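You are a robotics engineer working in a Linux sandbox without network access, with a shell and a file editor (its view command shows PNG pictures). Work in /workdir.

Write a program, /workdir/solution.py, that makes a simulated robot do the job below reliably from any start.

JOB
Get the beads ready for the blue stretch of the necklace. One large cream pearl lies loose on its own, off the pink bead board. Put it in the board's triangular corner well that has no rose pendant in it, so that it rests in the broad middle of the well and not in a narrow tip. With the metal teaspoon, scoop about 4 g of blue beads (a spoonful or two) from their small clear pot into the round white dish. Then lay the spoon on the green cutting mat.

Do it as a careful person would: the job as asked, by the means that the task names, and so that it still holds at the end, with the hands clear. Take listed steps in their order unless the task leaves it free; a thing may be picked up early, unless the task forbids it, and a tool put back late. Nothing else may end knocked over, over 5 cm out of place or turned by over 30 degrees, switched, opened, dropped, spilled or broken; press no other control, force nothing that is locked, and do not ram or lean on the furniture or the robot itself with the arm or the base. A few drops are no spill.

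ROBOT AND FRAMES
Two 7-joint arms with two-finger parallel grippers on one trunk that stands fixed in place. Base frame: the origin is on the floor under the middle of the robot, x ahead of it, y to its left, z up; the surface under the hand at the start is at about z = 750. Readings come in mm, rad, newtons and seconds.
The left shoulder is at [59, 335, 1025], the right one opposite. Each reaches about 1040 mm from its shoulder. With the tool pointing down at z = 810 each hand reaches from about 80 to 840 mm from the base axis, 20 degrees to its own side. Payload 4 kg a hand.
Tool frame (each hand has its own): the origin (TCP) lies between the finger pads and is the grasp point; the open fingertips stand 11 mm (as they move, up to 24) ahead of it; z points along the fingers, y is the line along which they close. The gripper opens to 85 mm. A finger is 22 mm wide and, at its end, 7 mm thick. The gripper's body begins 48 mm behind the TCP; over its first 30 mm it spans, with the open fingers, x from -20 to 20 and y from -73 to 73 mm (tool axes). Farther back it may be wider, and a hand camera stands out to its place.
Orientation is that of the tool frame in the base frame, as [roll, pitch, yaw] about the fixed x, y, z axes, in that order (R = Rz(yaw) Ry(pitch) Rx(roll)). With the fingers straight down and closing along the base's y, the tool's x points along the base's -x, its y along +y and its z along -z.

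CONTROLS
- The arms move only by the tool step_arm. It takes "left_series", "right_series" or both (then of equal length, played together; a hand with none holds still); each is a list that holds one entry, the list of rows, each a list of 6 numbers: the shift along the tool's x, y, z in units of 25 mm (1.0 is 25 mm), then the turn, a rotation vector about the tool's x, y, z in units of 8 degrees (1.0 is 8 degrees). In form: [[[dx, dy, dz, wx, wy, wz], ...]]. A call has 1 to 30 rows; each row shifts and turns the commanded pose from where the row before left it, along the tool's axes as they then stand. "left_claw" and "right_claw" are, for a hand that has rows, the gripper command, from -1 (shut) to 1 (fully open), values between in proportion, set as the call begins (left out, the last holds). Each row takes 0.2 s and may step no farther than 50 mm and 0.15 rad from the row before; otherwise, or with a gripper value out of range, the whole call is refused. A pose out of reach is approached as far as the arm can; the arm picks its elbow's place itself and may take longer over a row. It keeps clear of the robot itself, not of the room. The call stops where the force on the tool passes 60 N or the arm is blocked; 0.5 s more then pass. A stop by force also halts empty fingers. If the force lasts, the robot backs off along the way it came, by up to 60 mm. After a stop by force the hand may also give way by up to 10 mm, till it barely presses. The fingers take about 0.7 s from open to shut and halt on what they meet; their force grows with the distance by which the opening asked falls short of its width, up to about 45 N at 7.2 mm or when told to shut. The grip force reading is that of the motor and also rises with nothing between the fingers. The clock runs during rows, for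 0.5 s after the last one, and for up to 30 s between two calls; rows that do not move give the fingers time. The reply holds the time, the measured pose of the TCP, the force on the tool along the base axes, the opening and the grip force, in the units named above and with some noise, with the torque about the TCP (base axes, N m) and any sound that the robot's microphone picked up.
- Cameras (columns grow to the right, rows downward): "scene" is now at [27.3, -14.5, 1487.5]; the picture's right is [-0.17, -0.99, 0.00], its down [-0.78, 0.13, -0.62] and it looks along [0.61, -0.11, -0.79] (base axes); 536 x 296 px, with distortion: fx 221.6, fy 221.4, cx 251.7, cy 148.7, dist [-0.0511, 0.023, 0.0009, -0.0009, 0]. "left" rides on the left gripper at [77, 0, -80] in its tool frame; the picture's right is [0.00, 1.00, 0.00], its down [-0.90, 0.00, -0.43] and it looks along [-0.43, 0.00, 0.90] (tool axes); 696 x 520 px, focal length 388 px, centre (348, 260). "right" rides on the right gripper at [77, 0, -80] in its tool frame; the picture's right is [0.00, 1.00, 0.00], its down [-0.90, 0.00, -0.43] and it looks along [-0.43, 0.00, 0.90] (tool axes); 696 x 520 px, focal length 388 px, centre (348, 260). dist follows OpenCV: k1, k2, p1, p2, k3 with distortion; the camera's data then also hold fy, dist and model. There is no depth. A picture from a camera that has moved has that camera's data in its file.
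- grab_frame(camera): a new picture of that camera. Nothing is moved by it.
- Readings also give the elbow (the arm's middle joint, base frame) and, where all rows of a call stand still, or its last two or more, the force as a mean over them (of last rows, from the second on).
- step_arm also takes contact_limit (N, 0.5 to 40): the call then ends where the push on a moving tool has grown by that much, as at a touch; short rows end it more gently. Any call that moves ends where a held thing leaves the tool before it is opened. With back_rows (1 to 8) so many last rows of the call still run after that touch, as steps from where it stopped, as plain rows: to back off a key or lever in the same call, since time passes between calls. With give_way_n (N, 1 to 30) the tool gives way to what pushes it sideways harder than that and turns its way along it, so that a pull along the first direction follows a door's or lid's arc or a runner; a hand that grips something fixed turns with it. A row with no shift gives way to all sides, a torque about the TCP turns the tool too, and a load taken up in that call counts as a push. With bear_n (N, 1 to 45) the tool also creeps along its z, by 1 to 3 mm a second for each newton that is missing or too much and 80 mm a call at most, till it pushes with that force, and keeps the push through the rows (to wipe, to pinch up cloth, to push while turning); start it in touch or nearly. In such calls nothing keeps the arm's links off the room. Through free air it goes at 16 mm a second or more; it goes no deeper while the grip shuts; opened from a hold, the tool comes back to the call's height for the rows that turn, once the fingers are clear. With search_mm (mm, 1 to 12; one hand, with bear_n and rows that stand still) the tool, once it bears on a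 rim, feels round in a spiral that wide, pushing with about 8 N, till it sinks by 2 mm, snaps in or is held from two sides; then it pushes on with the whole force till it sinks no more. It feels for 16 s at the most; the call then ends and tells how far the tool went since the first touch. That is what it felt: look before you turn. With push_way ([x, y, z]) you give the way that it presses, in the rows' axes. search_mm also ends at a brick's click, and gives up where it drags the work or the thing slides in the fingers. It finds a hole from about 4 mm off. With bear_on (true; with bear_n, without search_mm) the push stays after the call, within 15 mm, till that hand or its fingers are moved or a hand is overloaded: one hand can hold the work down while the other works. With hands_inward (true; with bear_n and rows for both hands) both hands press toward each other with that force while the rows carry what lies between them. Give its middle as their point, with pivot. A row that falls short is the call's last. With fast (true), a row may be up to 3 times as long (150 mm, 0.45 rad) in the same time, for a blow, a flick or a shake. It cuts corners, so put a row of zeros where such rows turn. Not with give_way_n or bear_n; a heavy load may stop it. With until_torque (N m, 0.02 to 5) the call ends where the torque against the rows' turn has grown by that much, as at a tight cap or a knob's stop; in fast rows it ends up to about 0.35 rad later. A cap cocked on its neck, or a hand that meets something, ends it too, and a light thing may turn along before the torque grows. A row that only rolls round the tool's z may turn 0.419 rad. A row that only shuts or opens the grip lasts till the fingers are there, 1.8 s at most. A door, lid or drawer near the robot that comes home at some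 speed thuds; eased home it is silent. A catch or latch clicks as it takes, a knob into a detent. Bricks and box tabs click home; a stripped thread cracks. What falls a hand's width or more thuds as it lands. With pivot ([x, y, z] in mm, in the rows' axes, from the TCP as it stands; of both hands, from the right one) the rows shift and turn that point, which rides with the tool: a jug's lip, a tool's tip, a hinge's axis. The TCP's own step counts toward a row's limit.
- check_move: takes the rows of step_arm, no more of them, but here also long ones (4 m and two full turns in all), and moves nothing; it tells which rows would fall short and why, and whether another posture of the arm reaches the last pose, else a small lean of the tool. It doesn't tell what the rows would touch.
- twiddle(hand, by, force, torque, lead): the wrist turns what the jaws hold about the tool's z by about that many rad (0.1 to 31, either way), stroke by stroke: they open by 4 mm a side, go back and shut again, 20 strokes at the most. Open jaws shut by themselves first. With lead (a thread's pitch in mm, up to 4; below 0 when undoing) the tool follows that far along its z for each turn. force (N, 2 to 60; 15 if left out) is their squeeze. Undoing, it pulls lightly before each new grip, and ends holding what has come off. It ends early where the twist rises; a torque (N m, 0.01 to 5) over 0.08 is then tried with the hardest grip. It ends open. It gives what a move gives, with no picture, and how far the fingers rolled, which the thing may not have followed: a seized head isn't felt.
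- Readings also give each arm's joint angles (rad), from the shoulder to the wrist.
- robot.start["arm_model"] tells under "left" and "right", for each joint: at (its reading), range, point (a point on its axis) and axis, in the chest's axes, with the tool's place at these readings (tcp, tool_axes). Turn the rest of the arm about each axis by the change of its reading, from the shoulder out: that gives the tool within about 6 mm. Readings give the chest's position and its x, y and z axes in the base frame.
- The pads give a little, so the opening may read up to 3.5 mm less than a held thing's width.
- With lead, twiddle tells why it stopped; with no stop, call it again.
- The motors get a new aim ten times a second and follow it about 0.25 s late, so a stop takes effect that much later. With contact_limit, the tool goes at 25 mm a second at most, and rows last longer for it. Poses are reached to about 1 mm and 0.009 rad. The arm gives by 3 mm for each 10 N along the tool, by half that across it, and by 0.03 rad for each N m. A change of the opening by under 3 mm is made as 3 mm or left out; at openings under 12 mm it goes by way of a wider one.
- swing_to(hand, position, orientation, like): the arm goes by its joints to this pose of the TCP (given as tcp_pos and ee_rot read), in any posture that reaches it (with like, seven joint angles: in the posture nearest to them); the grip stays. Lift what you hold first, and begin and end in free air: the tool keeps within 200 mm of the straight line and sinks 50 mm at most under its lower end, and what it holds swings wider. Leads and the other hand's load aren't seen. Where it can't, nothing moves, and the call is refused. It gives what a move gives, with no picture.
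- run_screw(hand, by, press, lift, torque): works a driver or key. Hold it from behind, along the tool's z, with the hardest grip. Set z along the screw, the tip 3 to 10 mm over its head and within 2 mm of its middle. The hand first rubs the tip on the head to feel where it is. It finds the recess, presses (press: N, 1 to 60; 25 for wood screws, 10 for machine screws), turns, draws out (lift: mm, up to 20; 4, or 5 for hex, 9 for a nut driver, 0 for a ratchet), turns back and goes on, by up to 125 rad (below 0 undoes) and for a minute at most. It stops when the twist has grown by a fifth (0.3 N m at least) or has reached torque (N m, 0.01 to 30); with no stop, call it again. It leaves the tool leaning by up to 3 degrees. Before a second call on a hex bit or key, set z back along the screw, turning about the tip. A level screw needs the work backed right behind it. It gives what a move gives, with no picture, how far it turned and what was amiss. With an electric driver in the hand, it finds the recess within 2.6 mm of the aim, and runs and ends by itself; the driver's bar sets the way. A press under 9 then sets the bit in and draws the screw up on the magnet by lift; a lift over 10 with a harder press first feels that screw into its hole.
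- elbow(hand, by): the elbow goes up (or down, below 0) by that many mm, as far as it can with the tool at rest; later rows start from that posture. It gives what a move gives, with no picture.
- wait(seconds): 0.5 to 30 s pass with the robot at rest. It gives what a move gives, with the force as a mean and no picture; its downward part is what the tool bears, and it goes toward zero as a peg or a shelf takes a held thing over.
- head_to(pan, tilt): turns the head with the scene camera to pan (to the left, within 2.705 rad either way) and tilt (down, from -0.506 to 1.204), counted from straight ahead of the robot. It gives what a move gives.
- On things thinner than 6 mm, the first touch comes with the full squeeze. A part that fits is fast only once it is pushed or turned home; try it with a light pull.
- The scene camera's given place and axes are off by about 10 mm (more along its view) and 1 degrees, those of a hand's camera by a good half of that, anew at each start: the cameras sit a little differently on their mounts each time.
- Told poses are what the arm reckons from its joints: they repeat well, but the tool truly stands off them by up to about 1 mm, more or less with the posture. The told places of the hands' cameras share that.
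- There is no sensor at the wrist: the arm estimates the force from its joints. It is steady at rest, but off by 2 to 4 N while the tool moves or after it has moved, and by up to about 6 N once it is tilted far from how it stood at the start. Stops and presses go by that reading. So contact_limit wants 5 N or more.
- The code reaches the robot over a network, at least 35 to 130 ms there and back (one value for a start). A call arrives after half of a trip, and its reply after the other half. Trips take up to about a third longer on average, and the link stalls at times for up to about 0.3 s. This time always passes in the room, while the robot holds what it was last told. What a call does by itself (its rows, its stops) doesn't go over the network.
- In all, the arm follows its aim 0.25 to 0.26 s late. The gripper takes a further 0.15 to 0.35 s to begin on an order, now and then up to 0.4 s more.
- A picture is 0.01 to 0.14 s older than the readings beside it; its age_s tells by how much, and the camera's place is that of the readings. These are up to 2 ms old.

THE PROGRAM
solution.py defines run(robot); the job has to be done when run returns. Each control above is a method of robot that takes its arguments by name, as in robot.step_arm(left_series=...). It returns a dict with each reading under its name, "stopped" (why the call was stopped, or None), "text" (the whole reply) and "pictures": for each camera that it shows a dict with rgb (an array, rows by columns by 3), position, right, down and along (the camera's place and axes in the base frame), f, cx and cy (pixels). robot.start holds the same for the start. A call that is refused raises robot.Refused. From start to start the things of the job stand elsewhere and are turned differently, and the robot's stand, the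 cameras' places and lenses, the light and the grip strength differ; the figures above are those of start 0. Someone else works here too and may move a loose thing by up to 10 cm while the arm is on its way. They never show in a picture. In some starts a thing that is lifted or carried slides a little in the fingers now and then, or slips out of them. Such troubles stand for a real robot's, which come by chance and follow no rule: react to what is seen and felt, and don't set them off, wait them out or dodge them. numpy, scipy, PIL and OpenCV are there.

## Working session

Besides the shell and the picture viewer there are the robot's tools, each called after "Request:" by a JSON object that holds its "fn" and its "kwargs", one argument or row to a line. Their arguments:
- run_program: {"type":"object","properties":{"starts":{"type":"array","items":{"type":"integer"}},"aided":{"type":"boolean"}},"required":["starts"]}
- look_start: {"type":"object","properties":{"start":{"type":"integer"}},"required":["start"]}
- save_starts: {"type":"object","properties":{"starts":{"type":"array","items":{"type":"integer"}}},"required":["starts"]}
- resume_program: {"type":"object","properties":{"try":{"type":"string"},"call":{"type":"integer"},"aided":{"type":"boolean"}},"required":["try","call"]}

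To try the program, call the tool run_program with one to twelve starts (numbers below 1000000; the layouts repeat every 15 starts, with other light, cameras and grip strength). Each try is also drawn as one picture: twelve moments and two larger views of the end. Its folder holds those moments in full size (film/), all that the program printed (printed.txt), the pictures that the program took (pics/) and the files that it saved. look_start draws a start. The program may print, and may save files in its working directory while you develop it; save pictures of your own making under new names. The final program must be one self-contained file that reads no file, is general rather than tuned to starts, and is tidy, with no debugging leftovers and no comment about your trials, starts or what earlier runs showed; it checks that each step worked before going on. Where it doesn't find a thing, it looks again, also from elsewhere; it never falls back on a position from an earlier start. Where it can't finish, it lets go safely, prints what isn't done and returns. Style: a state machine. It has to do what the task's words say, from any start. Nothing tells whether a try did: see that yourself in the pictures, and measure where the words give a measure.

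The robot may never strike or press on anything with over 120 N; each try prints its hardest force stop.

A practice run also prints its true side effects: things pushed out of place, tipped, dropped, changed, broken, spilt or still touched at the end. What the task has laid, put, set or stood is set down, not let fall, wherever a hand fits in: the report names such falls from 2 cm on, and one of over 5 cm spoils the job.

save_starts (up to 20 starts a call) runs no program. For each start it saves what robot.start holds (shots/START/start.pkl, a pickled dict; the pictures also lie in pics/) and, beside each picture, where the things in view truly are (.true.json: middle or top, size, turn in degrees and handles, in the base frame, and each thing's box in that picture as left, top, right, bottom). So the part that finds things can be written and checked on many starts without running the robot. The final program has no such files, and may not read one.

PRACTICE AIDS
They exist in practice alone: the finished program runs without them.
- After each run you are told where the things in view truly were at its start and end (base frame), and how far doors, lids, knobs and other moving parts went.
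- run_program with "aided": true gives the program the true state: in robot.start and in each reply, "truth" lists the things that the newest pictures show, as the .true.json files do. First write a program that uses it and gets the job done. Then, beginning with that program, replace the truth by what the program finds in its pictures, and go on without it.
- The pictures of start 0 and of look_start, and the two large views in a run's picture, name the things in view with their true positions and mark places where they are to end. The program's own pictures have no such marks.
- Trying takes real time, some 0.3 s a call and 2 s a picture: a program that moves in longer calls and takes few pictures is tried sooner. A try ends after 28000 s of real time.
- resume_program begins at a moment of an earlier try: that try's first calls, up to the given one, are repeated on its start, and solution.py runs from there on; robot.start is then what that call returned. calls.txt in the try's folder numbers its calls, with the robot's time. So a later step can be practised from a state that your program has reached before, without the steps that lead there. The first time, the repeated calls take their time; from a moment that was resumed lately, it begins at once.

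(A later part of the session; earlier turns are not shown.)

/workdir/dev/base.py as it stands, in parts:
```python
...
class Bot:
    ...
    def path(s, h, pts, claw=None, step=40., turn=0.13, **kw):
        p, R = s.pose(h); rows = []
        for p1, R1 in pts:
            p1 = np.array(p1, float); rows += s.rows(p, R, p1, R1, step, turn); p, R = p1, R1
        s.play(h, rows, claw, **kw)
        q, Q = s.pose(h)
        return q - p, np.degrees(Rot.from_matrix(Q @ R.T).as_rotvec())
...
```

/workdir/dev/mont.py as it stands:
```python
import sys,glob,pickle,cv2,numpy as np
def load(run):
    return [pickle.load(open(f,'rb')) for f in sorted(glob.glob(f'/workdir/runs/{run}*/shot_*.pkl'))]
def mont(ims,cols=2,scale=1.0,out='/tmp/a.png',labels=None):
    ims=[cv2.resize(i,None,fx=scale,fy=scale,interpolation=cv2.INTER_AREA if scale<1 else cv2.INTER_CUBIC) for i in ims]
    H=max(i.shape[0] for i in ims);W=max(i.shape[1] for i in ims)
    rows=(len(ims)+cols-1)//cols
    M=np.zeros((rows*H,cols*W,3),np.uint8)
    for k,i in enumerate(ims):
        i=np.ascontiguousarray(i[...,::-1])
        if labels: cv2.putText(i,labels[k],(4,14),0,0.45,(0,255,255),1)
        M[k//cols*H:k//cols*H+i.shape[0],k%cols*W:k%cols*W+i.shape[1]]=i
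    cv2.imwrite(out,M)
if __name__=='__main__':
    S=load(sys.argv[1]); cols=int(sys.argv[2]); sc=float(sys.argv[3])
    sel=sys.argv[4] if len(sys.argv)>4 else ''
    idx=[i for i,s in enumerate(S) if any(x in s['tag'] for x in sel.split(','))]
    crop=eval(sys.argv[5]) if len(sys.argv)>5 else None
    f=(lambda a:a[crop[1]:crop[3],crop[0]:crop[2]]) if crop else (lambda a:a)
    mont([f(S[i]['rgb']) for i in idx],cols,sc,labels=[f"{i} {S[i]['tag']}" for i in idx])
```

Request:
{"fn": "run_program", "kwargs": {
  "starts": [30000,31501,33002,34503,36004,37505,39006,40507,42008,43509,45010,46511]
}}

```text
start 30000: the program ran to its end; ended at 360 s after 212 calls; force stops 0; side effects: none; picture: runs/034_start30000/film.png
truly, at the start (base frame, mm): 8 mm cream pearl bead middle [600.0, -210.0, 754.0], turned -90.0 degrees; bead board corner well top [744.0, -142.0, 755.0], turned -90.0 degrees; teaspoon middle [517.0, 340.0, 757.0], turned 59.0 degrees; pot of blue beads middle [591.0, -285.0, 780.0], turned 110.0 degrees; sorting dish middle [424.0, 78.0, 766.0], turned -162.0 degrees; cutting mat middle [868.0, -50.0, 751.0], turned -90.0 degrees; rose pendant middle [730.0, 15.0, 769.0], turned -90.0 degrees; beading line spool middle [821.0, 166.0, 773.0], turned -90.0 degrees
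truly, at the end (base frame, mm): bead board corner well top [741.0, -140.0, 755.0], turned -90.0 degrees; teaspoon middle [716.0, 162.0, 760.0], turned 60.0 degrees; pot of blue beads middle [592.0, -285.0, 780.0], turned 103.0 degrees; sorting dish middle [424.0, 78.0, 766.0], turned -162.0 degrees; cutting mat middle [868.0, -50.0, 751.0], turned -90.0 degrees
truly, parts that move: 4 mm silver ring lid turns from 0 (shut) to 105 (open) degrees: -0 at the start, -0 to -0 on the way, -0 at the end; 4 mm gold ring lid turns from 0 (shut) to 105 (open) degrees: -0 at the start, -0 to -0 on the way, -0 at the end; 5 mm silver ring lid turns from 0 (shut) to 105 (open) degrees: -0 at the start, -0 to -0 on the way, -0 at the end; 5 mm gold ring lid turns from 0 (shut) to 105 (open) degrees: -0 at the start, -0 to -0 on the way, -0 at the end; 6 mm silver ring lid turns from 0 (shut) to 105 (open) degrees: -0 at the start, -0 to -0 on the way, -0 at the end; 6 mm gold ring lid turns from 0 (shut) to 105 (open) degrees: -0 at the start, -0 to -0 on the way, -0 at the end; bead organiser lid turns from 0 (shut) to 110 (open) degrees: -0 at the start, -0 to -0 on the way, -0 at the end
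take_spoon: stopped in row 7 (right hand): the held thing left the tool; the commanded pose is now the measured one
The job is done; the dish holds 17 beads, about 3.9 g.

start 31501: the program ran to its end; ended at 260 s after 148 calls; force stops 0; side effects: none; picture: runs/034_start31501/film.png
truly, at the start (base frame, mm): 8 mm cream pearl bead middle [600.0, -160.0, 754.0], turned -90.0 degrees; bead board corner well top [744.0, -92.0, 755.0], turned -90.0 degrees; teaspoon middle [519.0, 431.0, 757.0], turned 120.0 degrees; pot of blue beads middle [423.0, 91.0, 780.0], turned -178.0 degrees; sorting dish middle [564.0, 126.0, 766.0], turned -16.0 degrees; cutting mat middle [868.0, 0.0, 751.0], turned -90.0 degrees; rose pendant middle [730.0, 65.0, 769.0], turned -90.0 degrees; beading line spool middle [821.0, 216.0, 773.0], turned -90.0 degrees; microfibre cloth middle [758.0, 533.0, 753.0], its own corners [[653.0, 631.0, 754.0], [658.0, 434.0, 753.0], [856.0, 438.0, 753.0], [852.0, 635.0, 754.0]], 100% lying open; bangle stand middle [899.0, 318.0, 808.0], turned -90.0 degrees; bead design board middle [866.0, -7.0, 759.0], turned -90.0 degrees; 4 mm silver ring lid middle [869.0, 173.0, 767.0], turned to -0.0 degrees (shut 0.0, open 105.0); pliers middle [728.0, -438.0, 758.0], turned -20.0 degrees; tray of white pearls middle [893.0, -25.0, 761.0], turned -99.0 degrees
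truly, at the end (base frame, mm): bead board corner well top [745.0, -92.0, 755.0], turned -90.0 degrees; teaspoon middle [732.0, 193.0, 760.0], turned -45.0 degrees; pot of blue beads middle [424.0, 93.0, 780.0], turned 179.0 degrees; sorting dish middle [564.0, 126.0, 766.0], turned -16.0 degrees; cutting mat middle [868.0, 0.0, 751.0], turned -90.0 degrees
truly, parts that move: 4 mm silver ring lid turns from 0 (shut) to 105 (open) degrees: -0 at the start, -0 to -0 on the way, -0 at the end; 4 mm gold ring lid turns from 0 (shut) to 105 (open) degrees: -0 at the start, -0 to -0 on the way, -0 at the end; 5 mm silver ring lid turns from 0 (shut) to 105 (open) degrees: -0 at the start, -0 to -0 on the way, -0 at the end; 5 mm gold ring lid turns from 0 (shut) to 105 (open) degrees: -0 at the start, -0 to -0 on the way, -0 at the end; 6 mm silver ring lid turns from 0 (shut) to 105 (open) degrees: -0 at the start, -0 to -0 on the way, -0 at the end; 6 mm gold ring lid turns from 0 (shut) to 105 (open) degrees: -0 at the start, -0 to -0 on the way, -0 at the end; 7 mm silver ring lid turns from 0 (shut) to 105 (open) degrees: -0 at the start, -0 to -0 on the way, -0 at the end
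The job is done; the dish holds 18 beads, about 4.1 g.

start 33002: the program ran to its end; ended at 275 s after 170 calls; force stops 0; side effects: none; picture: runs/034_start33002/film.png
truly, at the start (base frame, mm): 8 mm cream pearl bead middle [500.0, -160.0, 754.0], turned -90.0 degrees; bead board corner well top [644.0, -92.0, 755.0], turned -90.0 degrees; teaspoon middle [481.0, 440.0, 757.0], turned 57.0 degrees; pot of blue beads middle [470.0, 74.0, 780.0], turned 87.0 degrees; sorting dish middle [345.0, 124.0, 766.0], turned -16.0 degrees; cutting mat middle [768.0, 0.0, 751.0], turned -90.0 degrees; gold lobster clasp middle [634.0, -75.0, 757.0], turned -134.0 degrees; cream pearl bead middle [661.0, -62.0, 766.0], turned 136.0 degrees; cream pearl bead middle [652.0, -47.0, 766.0], turned -87.0 degrees; blue pearl bead middle [650.0, -42.0, 766.0], turned -74.0 degrees; cream pearl bead middle [664.0, -66.0, 766.0], turned -95.0 degrees; cream pearl bead middle [648.0, -37.0, 766.0], turned -100.0 degrees; cream pearl bead middle [646.0, -32.0, 766.0], turned -44.0 degrees; blue pearl bead middle [645.0, -26.0, 766.0], turned -80.0 degrees; cream pearl bead middle [644.0, -20.0, 766.0], turned -1.0 degrees; cream pearl bead middle [643.0, -15.0, 766.0], turned -93.0 degrees
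truly, at the end (base frame, mm): bead board corner well top [645.0, -93.0, 755.0], turned -90.0 degrees; teaspoon middle [646.0, 226.0, 760.0], turned 46.0 degrees; pot of blue beads middle [469.0, 73.0, 780.0], turned 96.0 degrees; sorting dish middle [345.0, 124.0, 766.0], turned -16.0 degrees; cutting mat middle [768.0, 0.0, 751.0], turned -90.0 degrees; gift box lid middle [600.0, 820.0, 758.0], turned -94.0 degrees; gift box middle [640.0, 700.0, 764.0], turned -84.0 degrees; kitchen scale tare button middle [609.0, -846.0, 769.0], slid to -0.0 (shut 0.0, open 2.0)
truly, parts that move: 4 mm silver ring lid turns from 0 (shut) to 105 (open) degrees: -0 at the start, -0 to -0 on the way, -0 at the end; 4 mm gold ring lid turns from 0 (shut) to 105 (open) degrees: -0 at the start, -0 to -0 on the way, -0 at the end; 5 mm silver ring lid turns from 0 (shut) to 105 (open) degrees: -0 at the start, -0 to -0 on the way, -0 at the end; 5 mm gold ring lid turns from 0 (shut) to 105 (open) degrees: -0 at the start, -0 to -0 on the way, -0 at the end; 6 mm silver ring lid turns from 0 (shut) to 105 (open) degrees: -0 at the start, -0 to -0 on the way, -0 at the end; 6 mm gold ring lid turns from 0 (shut) to 105 (open) degrees: -0 at the start, -0 to -0 on the way, -0 at the end; 7 mm silver ring lid turns from 0 (shut) to 105 (open) degrees: -0 at the start, -0 to -0 on the way, -0 at the end; beading line end turns from 0 (shut) to 150 (open) degrees: 0 at the start, 0 to 0 on the way, 0 at the end
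The job is done; the dish holds 17 beads, about 3.9 g.

start 34503: the program ran to its end; ended at 422 s after 257 calls; force stops 0; side effects: none; picture: runs/034_start34503/film.png
truly, at the start (base frame, mm): 8 mm cream pearl bead middle [550.0, -260.0, 754.0], turned -90.0 degrees; bead board corner well top [694.0, -192.0, 755.0], turned -90.0 degrees; teaspoon middle [360.0, 374.0, 757.0], turned 113.0 degrees; pot of blue beads middle [415.0, -191.0, 780.0], turned -102.0 degrees; sorting dish middle [509.0, -13.0, 766.0], turned 46.0 degrees; cutting mat middle [818.0, -100.0, 751.0], turned -90.0 degrees; beading line spool middle [771.0, 116.0, 773.0], turned -90.0 degrees; rose pendant middle [680.0, -35.0, 769.0], turned -90.0 degrees; microfibre cloth middle [708.0, 433.0, 753.0], its own corners [[603.0, 531.0, 754.0], [607.0, 334.0, 753.0], [806.0, 338.0, 753.0], [802.0, 535.0, 754.0]], 100% lying open; 4 mm silver ring lid middle [819.0, 73.0, 767.0], turned to -0.0 degrees (shut 0.0, open 105.0); bangle stand middle [849.0, 218.0, 808.0], turned -90.0 degrees; 4 mm gold ring lid middle [819.0, 41.0, 767.0], turned to -0.0 degrees (shut 0.0, open 105.0); 5 mm silver ring lid middle [840.0, 74.0, 767.0], turned to -0.0 degrees (shut 0.0, open 105.0); 5 mm gold ring lid middle [840.0, 40.0, 767.0], turned to -0.0 degrees (shut 0.0, open 105.0); pliers middle [678.0, -538.0, 758.0], turned -20.0 degrees; 6 mm silver ring lid middle [859.0, 74.0, 767.0], turned to -0.0 degrees (shut 0.0, open 105.0)
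truly, at the end (base frame, mm): bead board corner well top [695.0, -193.0, 755.0], turned -89.0 degrees; teaspoon middle [696.0, -310.0, 760.0], turned 30.0 degrees; pot of blue beads middle [416.0, -192.0, 780.0], turned -100.0 degrees; sorting dish middle [509.0, -13.0, 766.0], turned 46.0 degrees; cutting mat middle [818.0, -100.0, 751.0], turned -90.0 degrees
truly, parts that move: 4 mm silver ring lid turns from 0 (shut) to 105 (open) degrees: -0 at the start, -0 to -0 on the way, -0 at the end; 4 mm gold ring lid turns from 0 (shut) to 105 (open) degrees: -0 at the start, -0 to -0 on the way, -0 at the end; 5 mm silver ring lid turns from 0 (shut) to 105 (open) degrees: -0 at the start, -0 to -0 on the way, -0 at the end; 5 mm gold ring lid turns from 0 (shut) to 105 (open) degrees: -0 at the start, -0 to -0 on the way, -0 at the end; 6 mm silver ring lid turns from 0 (shut) to 105 (open) degrees: -0 at the start, -0 to -0 on the way, -0 at the end; 6 mm gold ring lid turns from 0 (shut) to 105 (open) degrees: -0 at the start, -0 to -0 on the way, -0 at the end; 7 mm silver ring lid turns from 0 (shut) to 105 (open) degrees: -0 at the start, -0 to -0 on the way, -0 at the end; beading line end turns from 0 (shut) to 150 (open) degrees: 0 at the start, 0 to 0 on the way, 0 at the end
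take_spoon: the spoon is not where it was seen
take_spoon: stopped in row 4 (right hand): the held thing left the tool; the commanded pose is now the measured one
take_spoon: stopped in row 7 (right hand): the held thing left the tool; the commanded pose is now the measured one
The job is done; the dish holds 18 beads, about 4.1 g.

start 36004: the program ran to its end; ended at 358 s after 209 calls; force stops 0; side effects: none; picture: runs/034_start36004/film.png
truly, at the start (base frame, mm): 8 mm cream pearl bead middle [600.0, -210.0, 754.0], turned -90.0 degrees; bead board corner well top [744.0, -142.0, 755.0], turned -90.0 degrees; teaspoon middle [497.0, 356.0, 757.0], turned -52.0 degrees; pot of blue beads middle [531.0, -141.0, 780.0], turned -44.0 degrees; sorting dish middle [418.0, 71.0, 766.0], turned 177.0 degrees; cutting mat middle [868.0, -50.0, 751.0], turned -90.0 degrees; rose pendant middle [730.0, 15.0, 769.0], turned -90.0 degrees; beading line spool middle [821.0, 166.0, 773.0], turned -90.0 degrees; 4 mm silver ring lid middle [869.0, 123.0, 767.0], turned to -0.0 degrees (shut 0.0, open 105.0); 4 mm gold ring lid middle [869.0, 91.0, 767.0], turned to -0.0 degrees (shut 0.0, open 105.0)
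truly, at the end (base frame, mm): bead board corner well top [744.0, -143.0, 755.0], turned -90.0 degrees; teaspoon middle [746.0, -259.0, 760.0], turned 30.0 degrees; pot of blue beads middle [534.0, -141.0, 780.0], turned -51.0 degrees; sorting dish middle [418.0, 71.0, 766.0], turned 177.0 degrees; cutting mat middle [868.0, -50.0, 751.0], turned -90.0 degrees
truly, parts that move: 4 mm silver ring lid turns from 0 (shut) to 105 (open) degrees: -0 at the start, -0 to -0 on the way, -0 at the end; 4 mm gold ring lid turns from 0 (shut) to 105 (open) degrees: -0 at the start, -0 to -0 on the way, -0 at the end; 5 mm silver ring lid turns from 0 (shut) to 105 (open) degrees: -0 at the start, -0 to -0 on the way, -0 at the end; 5 mm gold ring lid turns from 0 (shut) to 105 (open) degrees: -0 at the start, -0 to -0 on the way, -0 at the end; 6 mm silver ring lid turns from 0 (shut) to 105 (open) degrees: -0 at the start, -0 to -0 on the way, -0 at the end; 6 mm gold ring lid turns from 0 (shut) to 105 (open) degrees: -0 at the start, -0 to -0 on the way, -0 at the end; 7 mm silver ring lid turns from 0 (shut) to 105 (open) degrees: -0 at the start, -0 to -0 on the way, -0 at the end; bead organiser lid turns from 0 (shut) to 110 (open) degrees: -0 at the start, -0 to -0 on the way, -0 at the end
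shift_spoon: the fingers missed
The job is done; the dish holds 19 beads, about 4.4 g.

start 37505: the program ran to its end; ended at 190 s after 125 calls; force stops 0; side effects: none; picture: runs/034_start37505/film.png
truly, at the start (base frame, mm): 8 mm cream pearl bead middle [550.0, -210.0, 754.0], turned -90.0 degrees; bead board corner well top [694.0, -142.0, 755.0], turned -90.0 degrees; teaspoon middle [406.0, 266.0, 757.0], turned -143.0 degrees; pot of blue beads middle [392.0, -174.0, 780.0], turned -34.0 degrees; sorting dish middle [398.0, -21.0, 766.0], turned -89.0 degrees; cutting mat middle [818.0, -50.0, 751.0], turned -90.0 degrees; rose pendant middle [680.0, 15.0, 769.0], turned -90.0 degrees; beading line spool middle [771.0, 166.0, 773.0], turned -90.0 degrees; 4 mm silver ring lid middle [819.0, 123.0, 767.0], turned to -0.0 degrees (shut 0.0, open 105.0); 4 mm gold ring lid middle [819.0, 91.0, 767.0], turned to -0.0 degrees (shut 0.0, open 105.0); 5 mm silver ring lid middle [840.0, 124.0, 767.0], turned to -0.0 degrees (shut 0.0, open 105.0); 5 mm gold ring lid middle [840.0, 90.0, 767.0], turned to -0.0 degrees (shut 0.0, open 105.0); pliers middle [678.0, -488.0, 758.0], turned -20.0 degrees; 6 mm silver ring lid middle [859.0, 124.0, 767.0], turned to -0.0 degrees (shut 0.0, open 105.0); 6 mm gold ring lid middle [860.0, 90.0, 767.0], turned to -0.0 degrees (shut 0.0, open 105.0); bangle stand middle [849.0, 268.0, 808.0], turned -90.0 degrees
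truly, at the end (base frame, mm): 8 mm cream pearl bead middle [693.0, -145.0, 759.0], turned -89.0 degrees; bead board corner well top [695.0, -144.0, 755.0], turned -89.0 degrees; teaspoon middle [680.0, 144.0, 760.0], turned -45.0 degrees; pot of blue beads middle [390.0, -179.0, 780.0], turned -31.0 degrees; sorting dish middle [398.0, -21.0, 766.0], turned -89.0 degrees; cutting mat middle [818.0, -50.0, 751.0], turned -90.0 degrees
truly, parts that move: 4 mm silver ring lid turns from 0 (shut) to 105 (open) degrees: -0 at the start, -0 to -0 on the way, -0 at the end; 4 mm gold ring lid turns from 0 (shut) to 105 (open) degrees: -0 at the start, -0 to -0 on the way, -0 at the end; 5 mm silver ring lid turns from 0 (shut) to 105 (open) degrees: -0 at the start, -0 to -0 on the way, -0 at the end; 5 mm gold ring lid turns from 0 (shut) to 105 (open) degrees: -0 at the start, -0 to -0 on the way, -0 at the end; 6 mm silver ring lid turns from 0 (shut) to 105 (open) degrees: -0 at the start, -0 to -0 on the way, -0 at the end; 6 mm gold ring lid turns from 0 (shut) to 105 (open) degrees: -0 at the start, -0 to -0 on the way, -0 at the end; 7 mm silver ring lid turns from 0 (shut) to 105 (open) degrees: -0 at the start, -0 to -0 on the way, -0 at the end; beading line end turns from 0 (shut) to 150 (open) degrees: 0 at the start, 0 to 0 on the way, 0 at the end
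take_spoon: the spoon is not where it was seen
The job is done; the dish holds 16 beads, about 3.7 g.

start 39006: the program ran to its end; ended at 182 s after 115 calls; force stops 0; side effects: none; picture: runs/034_start39006/film.png
truly, at the start (base frame, mm): 8 mm cream pearl bead middle [550.0, -210.0, 754.0], turned -90.0 degrees; bead board corner well top [694.0, -142.0, 755.0], turned -90.0 degrees; teaspoon middle [490.0, 416.0, 757.0], turned -95.0 degrees; pot of blue beads middle [354.0, -178.0, 780.0], turned -50.0 degrees; sorting dish middle [439.0, 195.0, 766.0], turned 10.0 degrees; cutting mat middle [818.0, -50.0, 751.0], turned -90.0 degrees; rose pendant middle [680.0, 15.0, 769.0], turned -90.0 degrees; beading line spool middle [771.0, 166.0, 773.0], turned -90.0 degrees; 4 mm silver ring lid middle [819.0, 123.0, 767.0], turned to -0.0 degrees (shut 0.0, open 105.0); pliers middle [678.0, -488.0, 758.0], turned -20.0 degrees; 4 mm gold ring lid middle [819.0, 91.0, 767.0], turned to -0.0 degrees (shut 0.0, open 105.0); 5 mm silver ring lid middle [840.0, 124.0, 767.0], turned to -0.0 degrees (shut 0.0, open 105.0); 5 mm gold ring lid middle [840.0, 90.0, 767.0], turned to -0.0 degrees (shut 0.0, open 105.0); 6 mm silver ring lid middle [859.0, 124.0, 767.0], turned to -0.0 degrees (shut 0.0, open 105.0); bangle stand middle [849.0, 268.0, 808.0], turned -90.0 degrees; 8 mm purple pearl bead middle [806.0, -357.0, 758.0], turned -139.0 degrees
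truly, at the end (base frame, mm): 8 mm cream pearl bead middle [693.0, -143.0, 759.0], turned -90.0 degrees; bead board corner well top [694.0, -143.0, 755.0], turned -90.0 degrees; teaspoon middle [680.0, 144.0, 760.0], turned -46.0 degrees; pot of blue beads middle [353.0, -180.0, 780.0], turned -48.0 degrees; sorting dish middle [439.0, 195.0, 766.0], turned 10.0 degrees; cutting mat middle [818.0, -50.0, 751.0], turned -90.0 degrees
truly, parts that move: 4 mm silver ring lid turns from 0 (shut) to 105 (open) degrees: -0 at the start, -0 to -0 on the way, -0 at the end; 4 mm gold ring lid turns from 0 (shut) to 105 (open) degrees: -0 at the start, -0 to -0 on the way, -0 at the end; 5 mm silver ring lid turns from 0 (shut) to 105 (open) degrees: -0 at the start, -0 to -0 on the way, -0 at the end; 5 mm gold ring lid turns from 0 (shut) to 105 (open) degrees: -0 at the start, -0 to -0 on the way, -0 at the end; 6 mm silver ring lid turns from 0 (shut) to 105 (open) degrees: -0 at the start, -0 to -0 on the way, -0 at the end; 6 mm gold ring lid turns from 0 (shut) to 105 (open) degrees: -0 at the start, -0 to -0 on the way, -0 at the end; 7 mm silver ring lid turns from 0 (shut) to 105 (open) degrees: -0 at the start, -0 to -0 on the way, -0 at the end
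The job is done; the dish holds 18 beads, about 4.1 g.

start 40507: the program ran to its end; ended at 228 s after 141 calls; force stops 0; side effects: none; picture: runs/034_start40507/film.png
truly, at the start (base frame, mm): 8 mm cream pearl bead middle [550.0, -210.0, 754.0], turned -90.0 degrees; bead board corner well top [694.0, -142.0, 755.0], turned -90.0 degrees; teaspoon middle [430.0, 320.0, 757.0], turned -70.0 degrees; pot of blue beads middle [530.0, -11.0, 780.0], turned 13.0 degrees; sorting dish middle [381.0, 49.0, 766.0], turned 9.0 degrees; cutting mat middle [818.0, -50.0, 751.0], turned -90.0 degrees; cream pearl bead middle [711.0, -112.0, 766.0], turned 136.0 degrees; pliers middle [678.0, -487.0, 758.0], turned -20.0 degrees; cream pearl bead middle [705.0, -102.0, 766.0], turned -89.0 degrees; blue pearl bead middle [700.0, -92.0, 766.0], turned -74.0 degrees; cream pearl bead middle [698.0, -87.0, 766.0], turned -100.0 degrees; 8 mm pink pearl bead middle [797.0, -285.0, 758.0], turned -122.0 degrees; 8 mm purple pearl bead middle [797.0, -343.0, 758.0], turned -171.0 degrees; blue pearl bead middle [695.0, -76.0, 766.0], turned -80.0 degrees; 8 mm purple pearl bead middle [800.0, -334.0, 758.0], turned -86.0 degrees; 8 mm purple pearl bead middle [804.0, -349.0, 758.0], turned -43.0 degrees
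truly, at the end (base frame, mm): 8 mm cream pearl bead middle [694.0, -144.0, 759.0], turned -90.0 degrees; bead board corner well top [695.0, -143.0, 755.0], turned -89.0 degrees; teaspoon middle [681.0, 144.0, 760.0], turned -45.0 degrees; pot of blue beads middle [531.0, -9.0, 780.0], turned 11.0 degrees; sorting dish middle [381.0, 49.0, 766.0], turned 9.0 degrees; cutting mat middle [818.0, -50.0, 751.0], turned -90.0 degrees
truly, parts that move: 4 mm silver ring lid turns from 0 (shut) to 105 (open) degrees: -0 at the start, -0 to -0 on the way, -0 at the end; 4 mm gold ring lid turns from 0 (shut) to 105 (open) degrees: -0 at the start, -0 to -0 on the way, -0 at the end; 5 mm silver ring lid turns from 0 (shut) to 105 (open) degrees: -0 at the start, -0 to -0 on the way, -0 at the end; 5 mm gold ring lid turns from 0 (shut) to 105 (open) degrees: -0 at the start, -0 to -0 on the way, -0 at the end; 6 mm silver ring lid turns from 0 (shut) to 105 (open) degrees: -0 at the start, -0 to -0 on the way, -0 at the end; 6 mm gold ring lid turns from 0 (shut) to 105 (open) degrees: -0 at the start, -0 to -0 on the way, -0 at the end; 7 mm silver ring lid turns from 0 (shut) to 105 (open) degrees: -0 at the start, -0 to -0 on the way, -0 at the end; beading line end turns from 0 (shut) to 150 (open) degrees: 0 at the start, 0 to 0 on the way, 0 at the end
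The job is done; the dish holds 17 beads, about 3.9 g.

start 42008: the program ran to its end; ended at 275 s after 166 calls; force stops 0; side effects: none; picture: runs/034_start42008/film.png
truly, at the start (base frame, mm): 8 mm cream pearl bead middle [500.0, -260.0, 754.0], turned -90.0 degrees; bead board corner well top [644.0, -192.0, 755.0], turned -90.0 degrees; teaspoon middle [436.0, 312.0, 757.0], turned 2.0 degrees; pot of blue beads middle [444.0, -18.0, 780.0], turned -110.0 degrees; sorting dish middle [328.0, 134.0, 766.0], turned 172.0 degrees; cutting mat middle [768.0, -100.0, 751.0], turned -90.0 degrees; blue pearl bead middle [645.0, -126.0, 766.0], turned -80.0 degrees; cream pearl bead middle [643.0, -109.0, 766.0], turned 0.0 degrees; cream pearl bead middle [644.0, -92.0, 766.0], turned -69.0 degrees; gold lobster clasp middle [671.0, -124.0, 766.0], turned -76.0 degrees; cream pearl bead middle [649.0, -76.0, 766.0], turned -77.0 degrees; beading line spool middle [721.0, 116.0, 773.0], turned -90.0 degrees; blue pearl bead middle [651.0, -70.0, 766.0], turned -75.0 degrees; rose pendant middle [630.0, -35.0, 769.0], turned -90.0 degrees; gold eye pin middle [713.0, -112.0, 756.0], turned 84.0 degrees; gold eye pin middle [716.0, -106.0, 756.0], turned -90.0 degrees
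truly, at the end (base frame, mm): bead board corner well top [644.0, -194.0, 755.0], turned -89.0 degrees; teaspoon middle [631.0, 126.0, 760.0], turned 45.0 degrees; pot of blue beads middle [449.0, -29.0, 780.0], turned -110.0 degrees; sorting dish middle [328.0, 134.0, 766.0], turned 172.0 degrees; cutting mat middle [768.0, -100.0, 751.0], turned -90.0 degrees; gift box lid middle [600.0, 720.0, 758.0], turned -94.0 degrees
truly, parts that move: 4 mm silver ring lid turns from 0 (shut) to 105 (open) degrees: -0 at the start, -0 to -0 on the way, -0 at the end; 4 mm gold ring lid turns from 0 (shut) to 105 (open) degrees: -0 at the start, -0 to -0 on the way, -0 at the end; 5 mm silver ring lid turns from 0 (shut) to 105 (open) degrees: -0 at the start, -0 to -0 on the way, -0 at the end; 5 mm gold ring lid turns from 0 (shut) to 105 (open) degrees: -0 at the start, -0 to -0 on the way, -0 at the end; 6 mm silver ring lid turns from 0 (shut) to 105 (open) degrees: -0 at the start, -0 to -0 on the way, -0 at the end; 6 mm gold ring lid turns from 0 (shut) to 105 (open) degrees: -0 at the start, -0 to -0 on the way, -0 at the end; 7 mm silver ring lid turns from 0 (shut) to 105 (open) degrees: -0 at the start, -0 to -0 on the way, -0 at the end; bead organiser lid turns from 0 (shut) to 110 (open) degrees: -0 at the start, -0 to -0 on the way, -0 at the end
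The job is done; the dish holds 16 beads, about 3.7 g.

start 43509: the program ran to its end; ended at 194 s after 125 calls; force stops 0; side effects: none; picture: runs/034_start43509/film.png
truly, at the start (base frame, mm): 8 mm cream pearl bead middle [500.0, -260.0, 754.0], turned -90.0 degrees; bead board corner well top [644.0, -192.0, 755.0], turned -90.0 degrees; teaspoon middle [328.0, 354.0, 757.0], turned -144.0 degrees; pot of blue beads middle [342.0, -87.0, 780.0], turned 19.0 degrees; sorting dish middle [394.0, 48.0, 766.0], turned -169.0 degrees; cutting mat middle [768.0, -100.0, 751.0], turned -90.0 degrees; beading line spool middle [721.0, 116.0, 773.0], turned -90.0 degrees; pliers middle [628.0, -537.0, 758.0], turned -20.0 degrees; blue pearl bead middle [645.0, -126.0, 766.0], turned -80.0 degrees; 8 mm pink pearl bead middle [747.0, -335.0, 758.0], turned -122.0 degrees; cream pearl bead middle [644.0, -120.0, 766.0], turned -1.0 degrees; cream pearl bead middle [643.0, -115.0, 766.0], turned -93.0 degrees; 8 mm purple pearl bead middle [747.0, -393.0, 758.0], turned -171.0 degrees; 8 mm purple pearl bead middle [750.0, -384.0, 758.0], turned -86.0 degrees; rose pendant middle [630.0, -34.0, 769.0], turned -90.0 degrees; cream pearl bead middle [643.0, -103.0, 766.0], turned -145.0 degrees
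truly, at the end (base frame, mm): 8 mm cream pearl bead middle [643.0, -193.0, 759.0], turned -91.0 degrees; bead board corner well top [644.0, -192.0, 755.0], turned -90.0 degrees; teaspoon middle [630.0, 93.0, 760.0], turned -45.0 degrees; pot of blue beads middle [341.0, -88.0, 780.0], turned 22.0 degrees; sorting dish middle [394.0, 48.0, 766.0], turned -169.0 degrees; cutting mat middle [768.0, -100.0, 751.0], turned -90.0 degrees; gift box lid middle [600.0, 720.0, 758.0], turned -94.0 degrees; pliers middle [628.0, -537.0, 758.0], turned -20.0 degrees
truly, parts that move: 4 mm silver ring lid turns from 0 (shut) to 105 (open) degrees: -0 at the start, -0 to -0 on the way, -0 at the end; 4 mm gold ring lid turns from 0 (shut) to 105 (open) degrees: -0 at the start, -0 to -0 on the way, -0 at the end; 5 mm silver ring lid turns from 0 (shut) to 105 (open) degrees: -0 at the start, -0 to -0 on the way, -0 at the end; 5 mm gold ring lid turns from 0 (shut) to 105 (open) degrees: -0 at the start, -0 to -0 on the way, -0 at the end; 6 mm silver ring lid turns from 0 (shut) to 105 (open) degrees: -0 at the start, -0 to -0 on the way, -0 at the end; 6 mm gold ring lid turns from 0 (shut) to 105 (open) degrees: -0 at the start, -0 to -0 on the way, -0 at the end; beading line end turns from 0 (shut) to 150 (open) degrees: 0 at the start, 0 to 0 on the way, 0 at the end
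take_spoon: the spoon is not where it was seen
The job is done; the dish holds 16 beads, about 3.7 g.

start 45010: the program ran to its end; ended at 235 s after 144 calls; force stops 0; side effects: none; picture: runs/034_start45010/film.png
truly, at the start (base frame, mm): 8 mm cream pearl bead middle [600.0, -160.0, 754.0], turned -90.0 degrees; bead board corner well top [744.0, -92.0, 755.0], turned -90.0 degrees; teaspoon middle [429.0, 60.0, 757.0], turned -100.0 degrees; pot of blue beads middle [432.0, -181.0, 780.0], turned 105.0 degrees; sorting dish middle [566.0, 56.0, 766.0], turned -173.0 degrees; cutting mat middle [868.0, 0.0, 751.0], turned -90.0 degrees; rose pendant middle [730.0, 65.0, 769.0], turned -90.0 degrees; pliers middle [728.0, -438.0, 758.0], turned -20.0 degrees; beading line spool middle [821.0, 216.0, 773.0], turned -90.0 degrees; 8 mm purple pearl bead middle [856.0, -307.0, 758.0], turned -139.0 degrees
truly, at the end (base frame, mm): 8 mm cream pearl bead middle [742.0, -94.0, 759.0], turned -90.0 degrees; bead board corner well top [744.0, -93.0, 755.0], turned -89.0 degrees; teaspoon middle [732.0, 194.0, 760.0], turned -46.0 degrees; pot of blue beads middle [433.0, -182.0, 780.0], turned 107.0 degrees; sorting dish middle [566.0, 56.0, 766.0], turned -173.0 degrees; cutting mat middle [868.0, 0.0, 751.0], turned -90.0 degrees
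truly, parts that move: 4 mm silver ring lid turns from 0 (shut) to 105 (open) degrees: -0 at the start, -0 to -0 on the way, -0 at the end; 4 mm gold ring lid turns from 0 (shut) to 105 (open) degrees: -0 at the start, -0 to -0 on the way, -0 at the end; 5 mm silver ring lid turns from 0 (shut) to 105 (open) degrees: -0 at the start, -0 to -0 on the way, -0 at the end; 5 mm gold ring lid turns from 0 (shut) to 105 (open) degrees: -0 at the start, -0 to -0 on the way, -0 at the end; 6 mm silver ring lid turns from 0 (shut) to 105 (open) degrees: -0 at the start, -0 to -0 on the way, -0 at the end; 6 mm gold ring lid turns from 0 (shut) to 105 (open) degrees: -0 at the start, -0 to -0 on the way, -0 at the end; 7 mm silver ring lid turns from 0 (shut) to 105 (open) degrees: -0 at the start, -0 to -0 on the way, -0 at the end; beading line end turns from 0 (shut) to 150 (open) degrees: 0 at the start, 0 to 0 on the way, 0 at the end
The job is done; the dish holds 18 beads, about 4.1 g.

start 46511: the program ran to its end; ended at 266 s after 164 calls; force stops 0; side effects: none; picture: runs/034_start46511/film.png
truly, at the start (base frame, mm): 8 mm cream pearl bead middle [550.0, -160.0, 754.0], turned -90.0 degrees; bead board corner well top [694.0, -92.0, 755.0], turned -90.0 degrees; teaspoon middle [518.0, 366.0, 757.0], turned -17.0 degrees; pot of blue beads middle [470.0, 87.0, 780.0], turned -147.0 degrees; sorting dish middle [501.0, 220.0, 766.0], turned -29.0 degrees; cutting mat middle [818.0, 0.0, 751.0], turned -90.0 degrees; rose pendant middle [680.0, 65.0, 769.0], turned -90.0 degrees; pliers middle [678.0, -438.0, 758.0], turned -20.0 degrees; 8 mm purple pearl bead middle [800.0, -284.0, 758.0], turned -86.0 degrees; 8 mm purple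 pearl bead middle [804.0, -299.0, 758.0], turned -43.0 degrees; 8 mm purple pearl bead middle [806.0, -307.0, 758.0], turned -139.0 degrees; beading line spool middle [771.0, 216.0, 773.0], turned -90.0 degrees; 10 mm pink pearl bead middle [837.0, -253.0, 759.0], turned -88.0 degrees; 10 mm pink pearl bead middle [842.0, -238.0, 759.0], turned -43.0 degrees; 10 mm pink pearl bead middle [849.0, -230.0, 759.0], turned -167.0 degrees; 10 mm green pearl bead middle [836.0, -294.0, 759.0], turned -129.0 degrees
truly, at the end (base frame, mm): 8 mm cream pearl bead middle [692.0, -94.0, 759.0], turned -90.0 degrees; bead board corner well top [694.0, -93.0, 755.0], turned -89.0 degrees; teaspoon middle [680.0, 194.0, 760.0], turned -45.0 degrees; pot of blue beads middle [470.0, 87.0, 780.0], turned -144.0 degrees; sorting dish middle [501.0, 220.0, 766.0], turned -29.0 degrees; cutting mat middle [818.0, 0.0, 751.0], turned -90.0 degrees
truly, parts that move: 4 mm silver ring lid turns from 0 (shut) to 105 (open) degrees: -0 at the start, -0 to -0 on the way, -0 at the end; 4 mm gold ring lid turns from 0 (shut) to 105 (open) degrees: -0 at the start, -0 to -0 on the way, -0 at the end; 5 mm silver ring lid turns from 0 (shut) to 105 (open) degrees: -0 at the start, -0 to -0 on the way, -0 at the end; 5 mm gold ring lid turns from 0 (shut) to 105 (open) degrees: -0 at the start, -0 to -0 on the way, -0 at the end; 6 mm silver ring lid turns from 0 (shut) to 105 (open) degrees: -0 at the start, -0 to -0 on the way, -0 at the end; 6 mm gold ring lid turns from 0 (shut) to 105 (open) degrees: -0 at the start, -0 to -0 on the way, -0 at the end; 7 mm silver ring lid turns from 0 (shut) to 105 (open) degrees: -0 at the start, -0 to -0 on the way, -0 at the end; beading line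 end turns from 0 (shut) to 150 (open) degrees: 0 at the start, 0 to 0 on the way, 0 at the end
The job is done; the dish holds 19 beads, about 4.4 g.
```

```bash
cd /workdir; cat > dev/verify.py <<'E'
import sys,glob,json,cv2,numpy as np
sys.path.insert(0,'/workdir/dev')
from mont import mont
WELL={0:(743,-141),1:(744,-92),2:(644,-92),3:(694,-192),4:(744,-142),5:(694,-142),6:(694,-142),7:(694,-142),8:(644,-192),9:(644,-192),10:(744,-92),11:(694,-92),12:(694,-142),13:(694,-142),14:(694,-92)}
def rgb(f): return cv2.imread(f)[...,::-1]
def proj(j,p):
    d=np.array(p,float)-j['position']; z=d@j['along']
    return np.array([j['cx']+j['f']*(d@j['right'])/z, j['cy']+j['f']*(d@j['down'])/z]),z
ims=[];lab=[]
for d in sorted(glob.glob(f'/workdir/runs/{sys.argv[1]}_start*'),key=lambda d:int(d.split('start')[1])):
    s=int(d.split('start')[1])
    P=sorted(f for f in glob.glob(d+'/pics/*.png') if not f.split('/')[-1].startswith('000'))
    for f in P:
        px,z=proj(json.load(open(f[:-4]+'.json')),(*WELL[s%15],757))
        if 0<z<330 and 70<px[0]<626 and 70<px[1]<330: best=(f,px)
    f,px=best; x,y=px.astype(int)
    R=lambda a:cv2.resize(np.ascontiguousarray(a),(270,270),interpolation=cv2.INTER_CUBIC)
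    ims+=[R(rgb(f)[y-70:y+70,x-70:x+70]),R(rgb(P[-4])[85:285,375:575]),R(rgb(P[-1])[60:520,118:578])]
    lab+=[f"{s} {f.split('/')[-1]}",'','']
mont(ims,6,1.0,labels=lab)
E
python3 dev/verify.py 034
```

```text
(no output)
```

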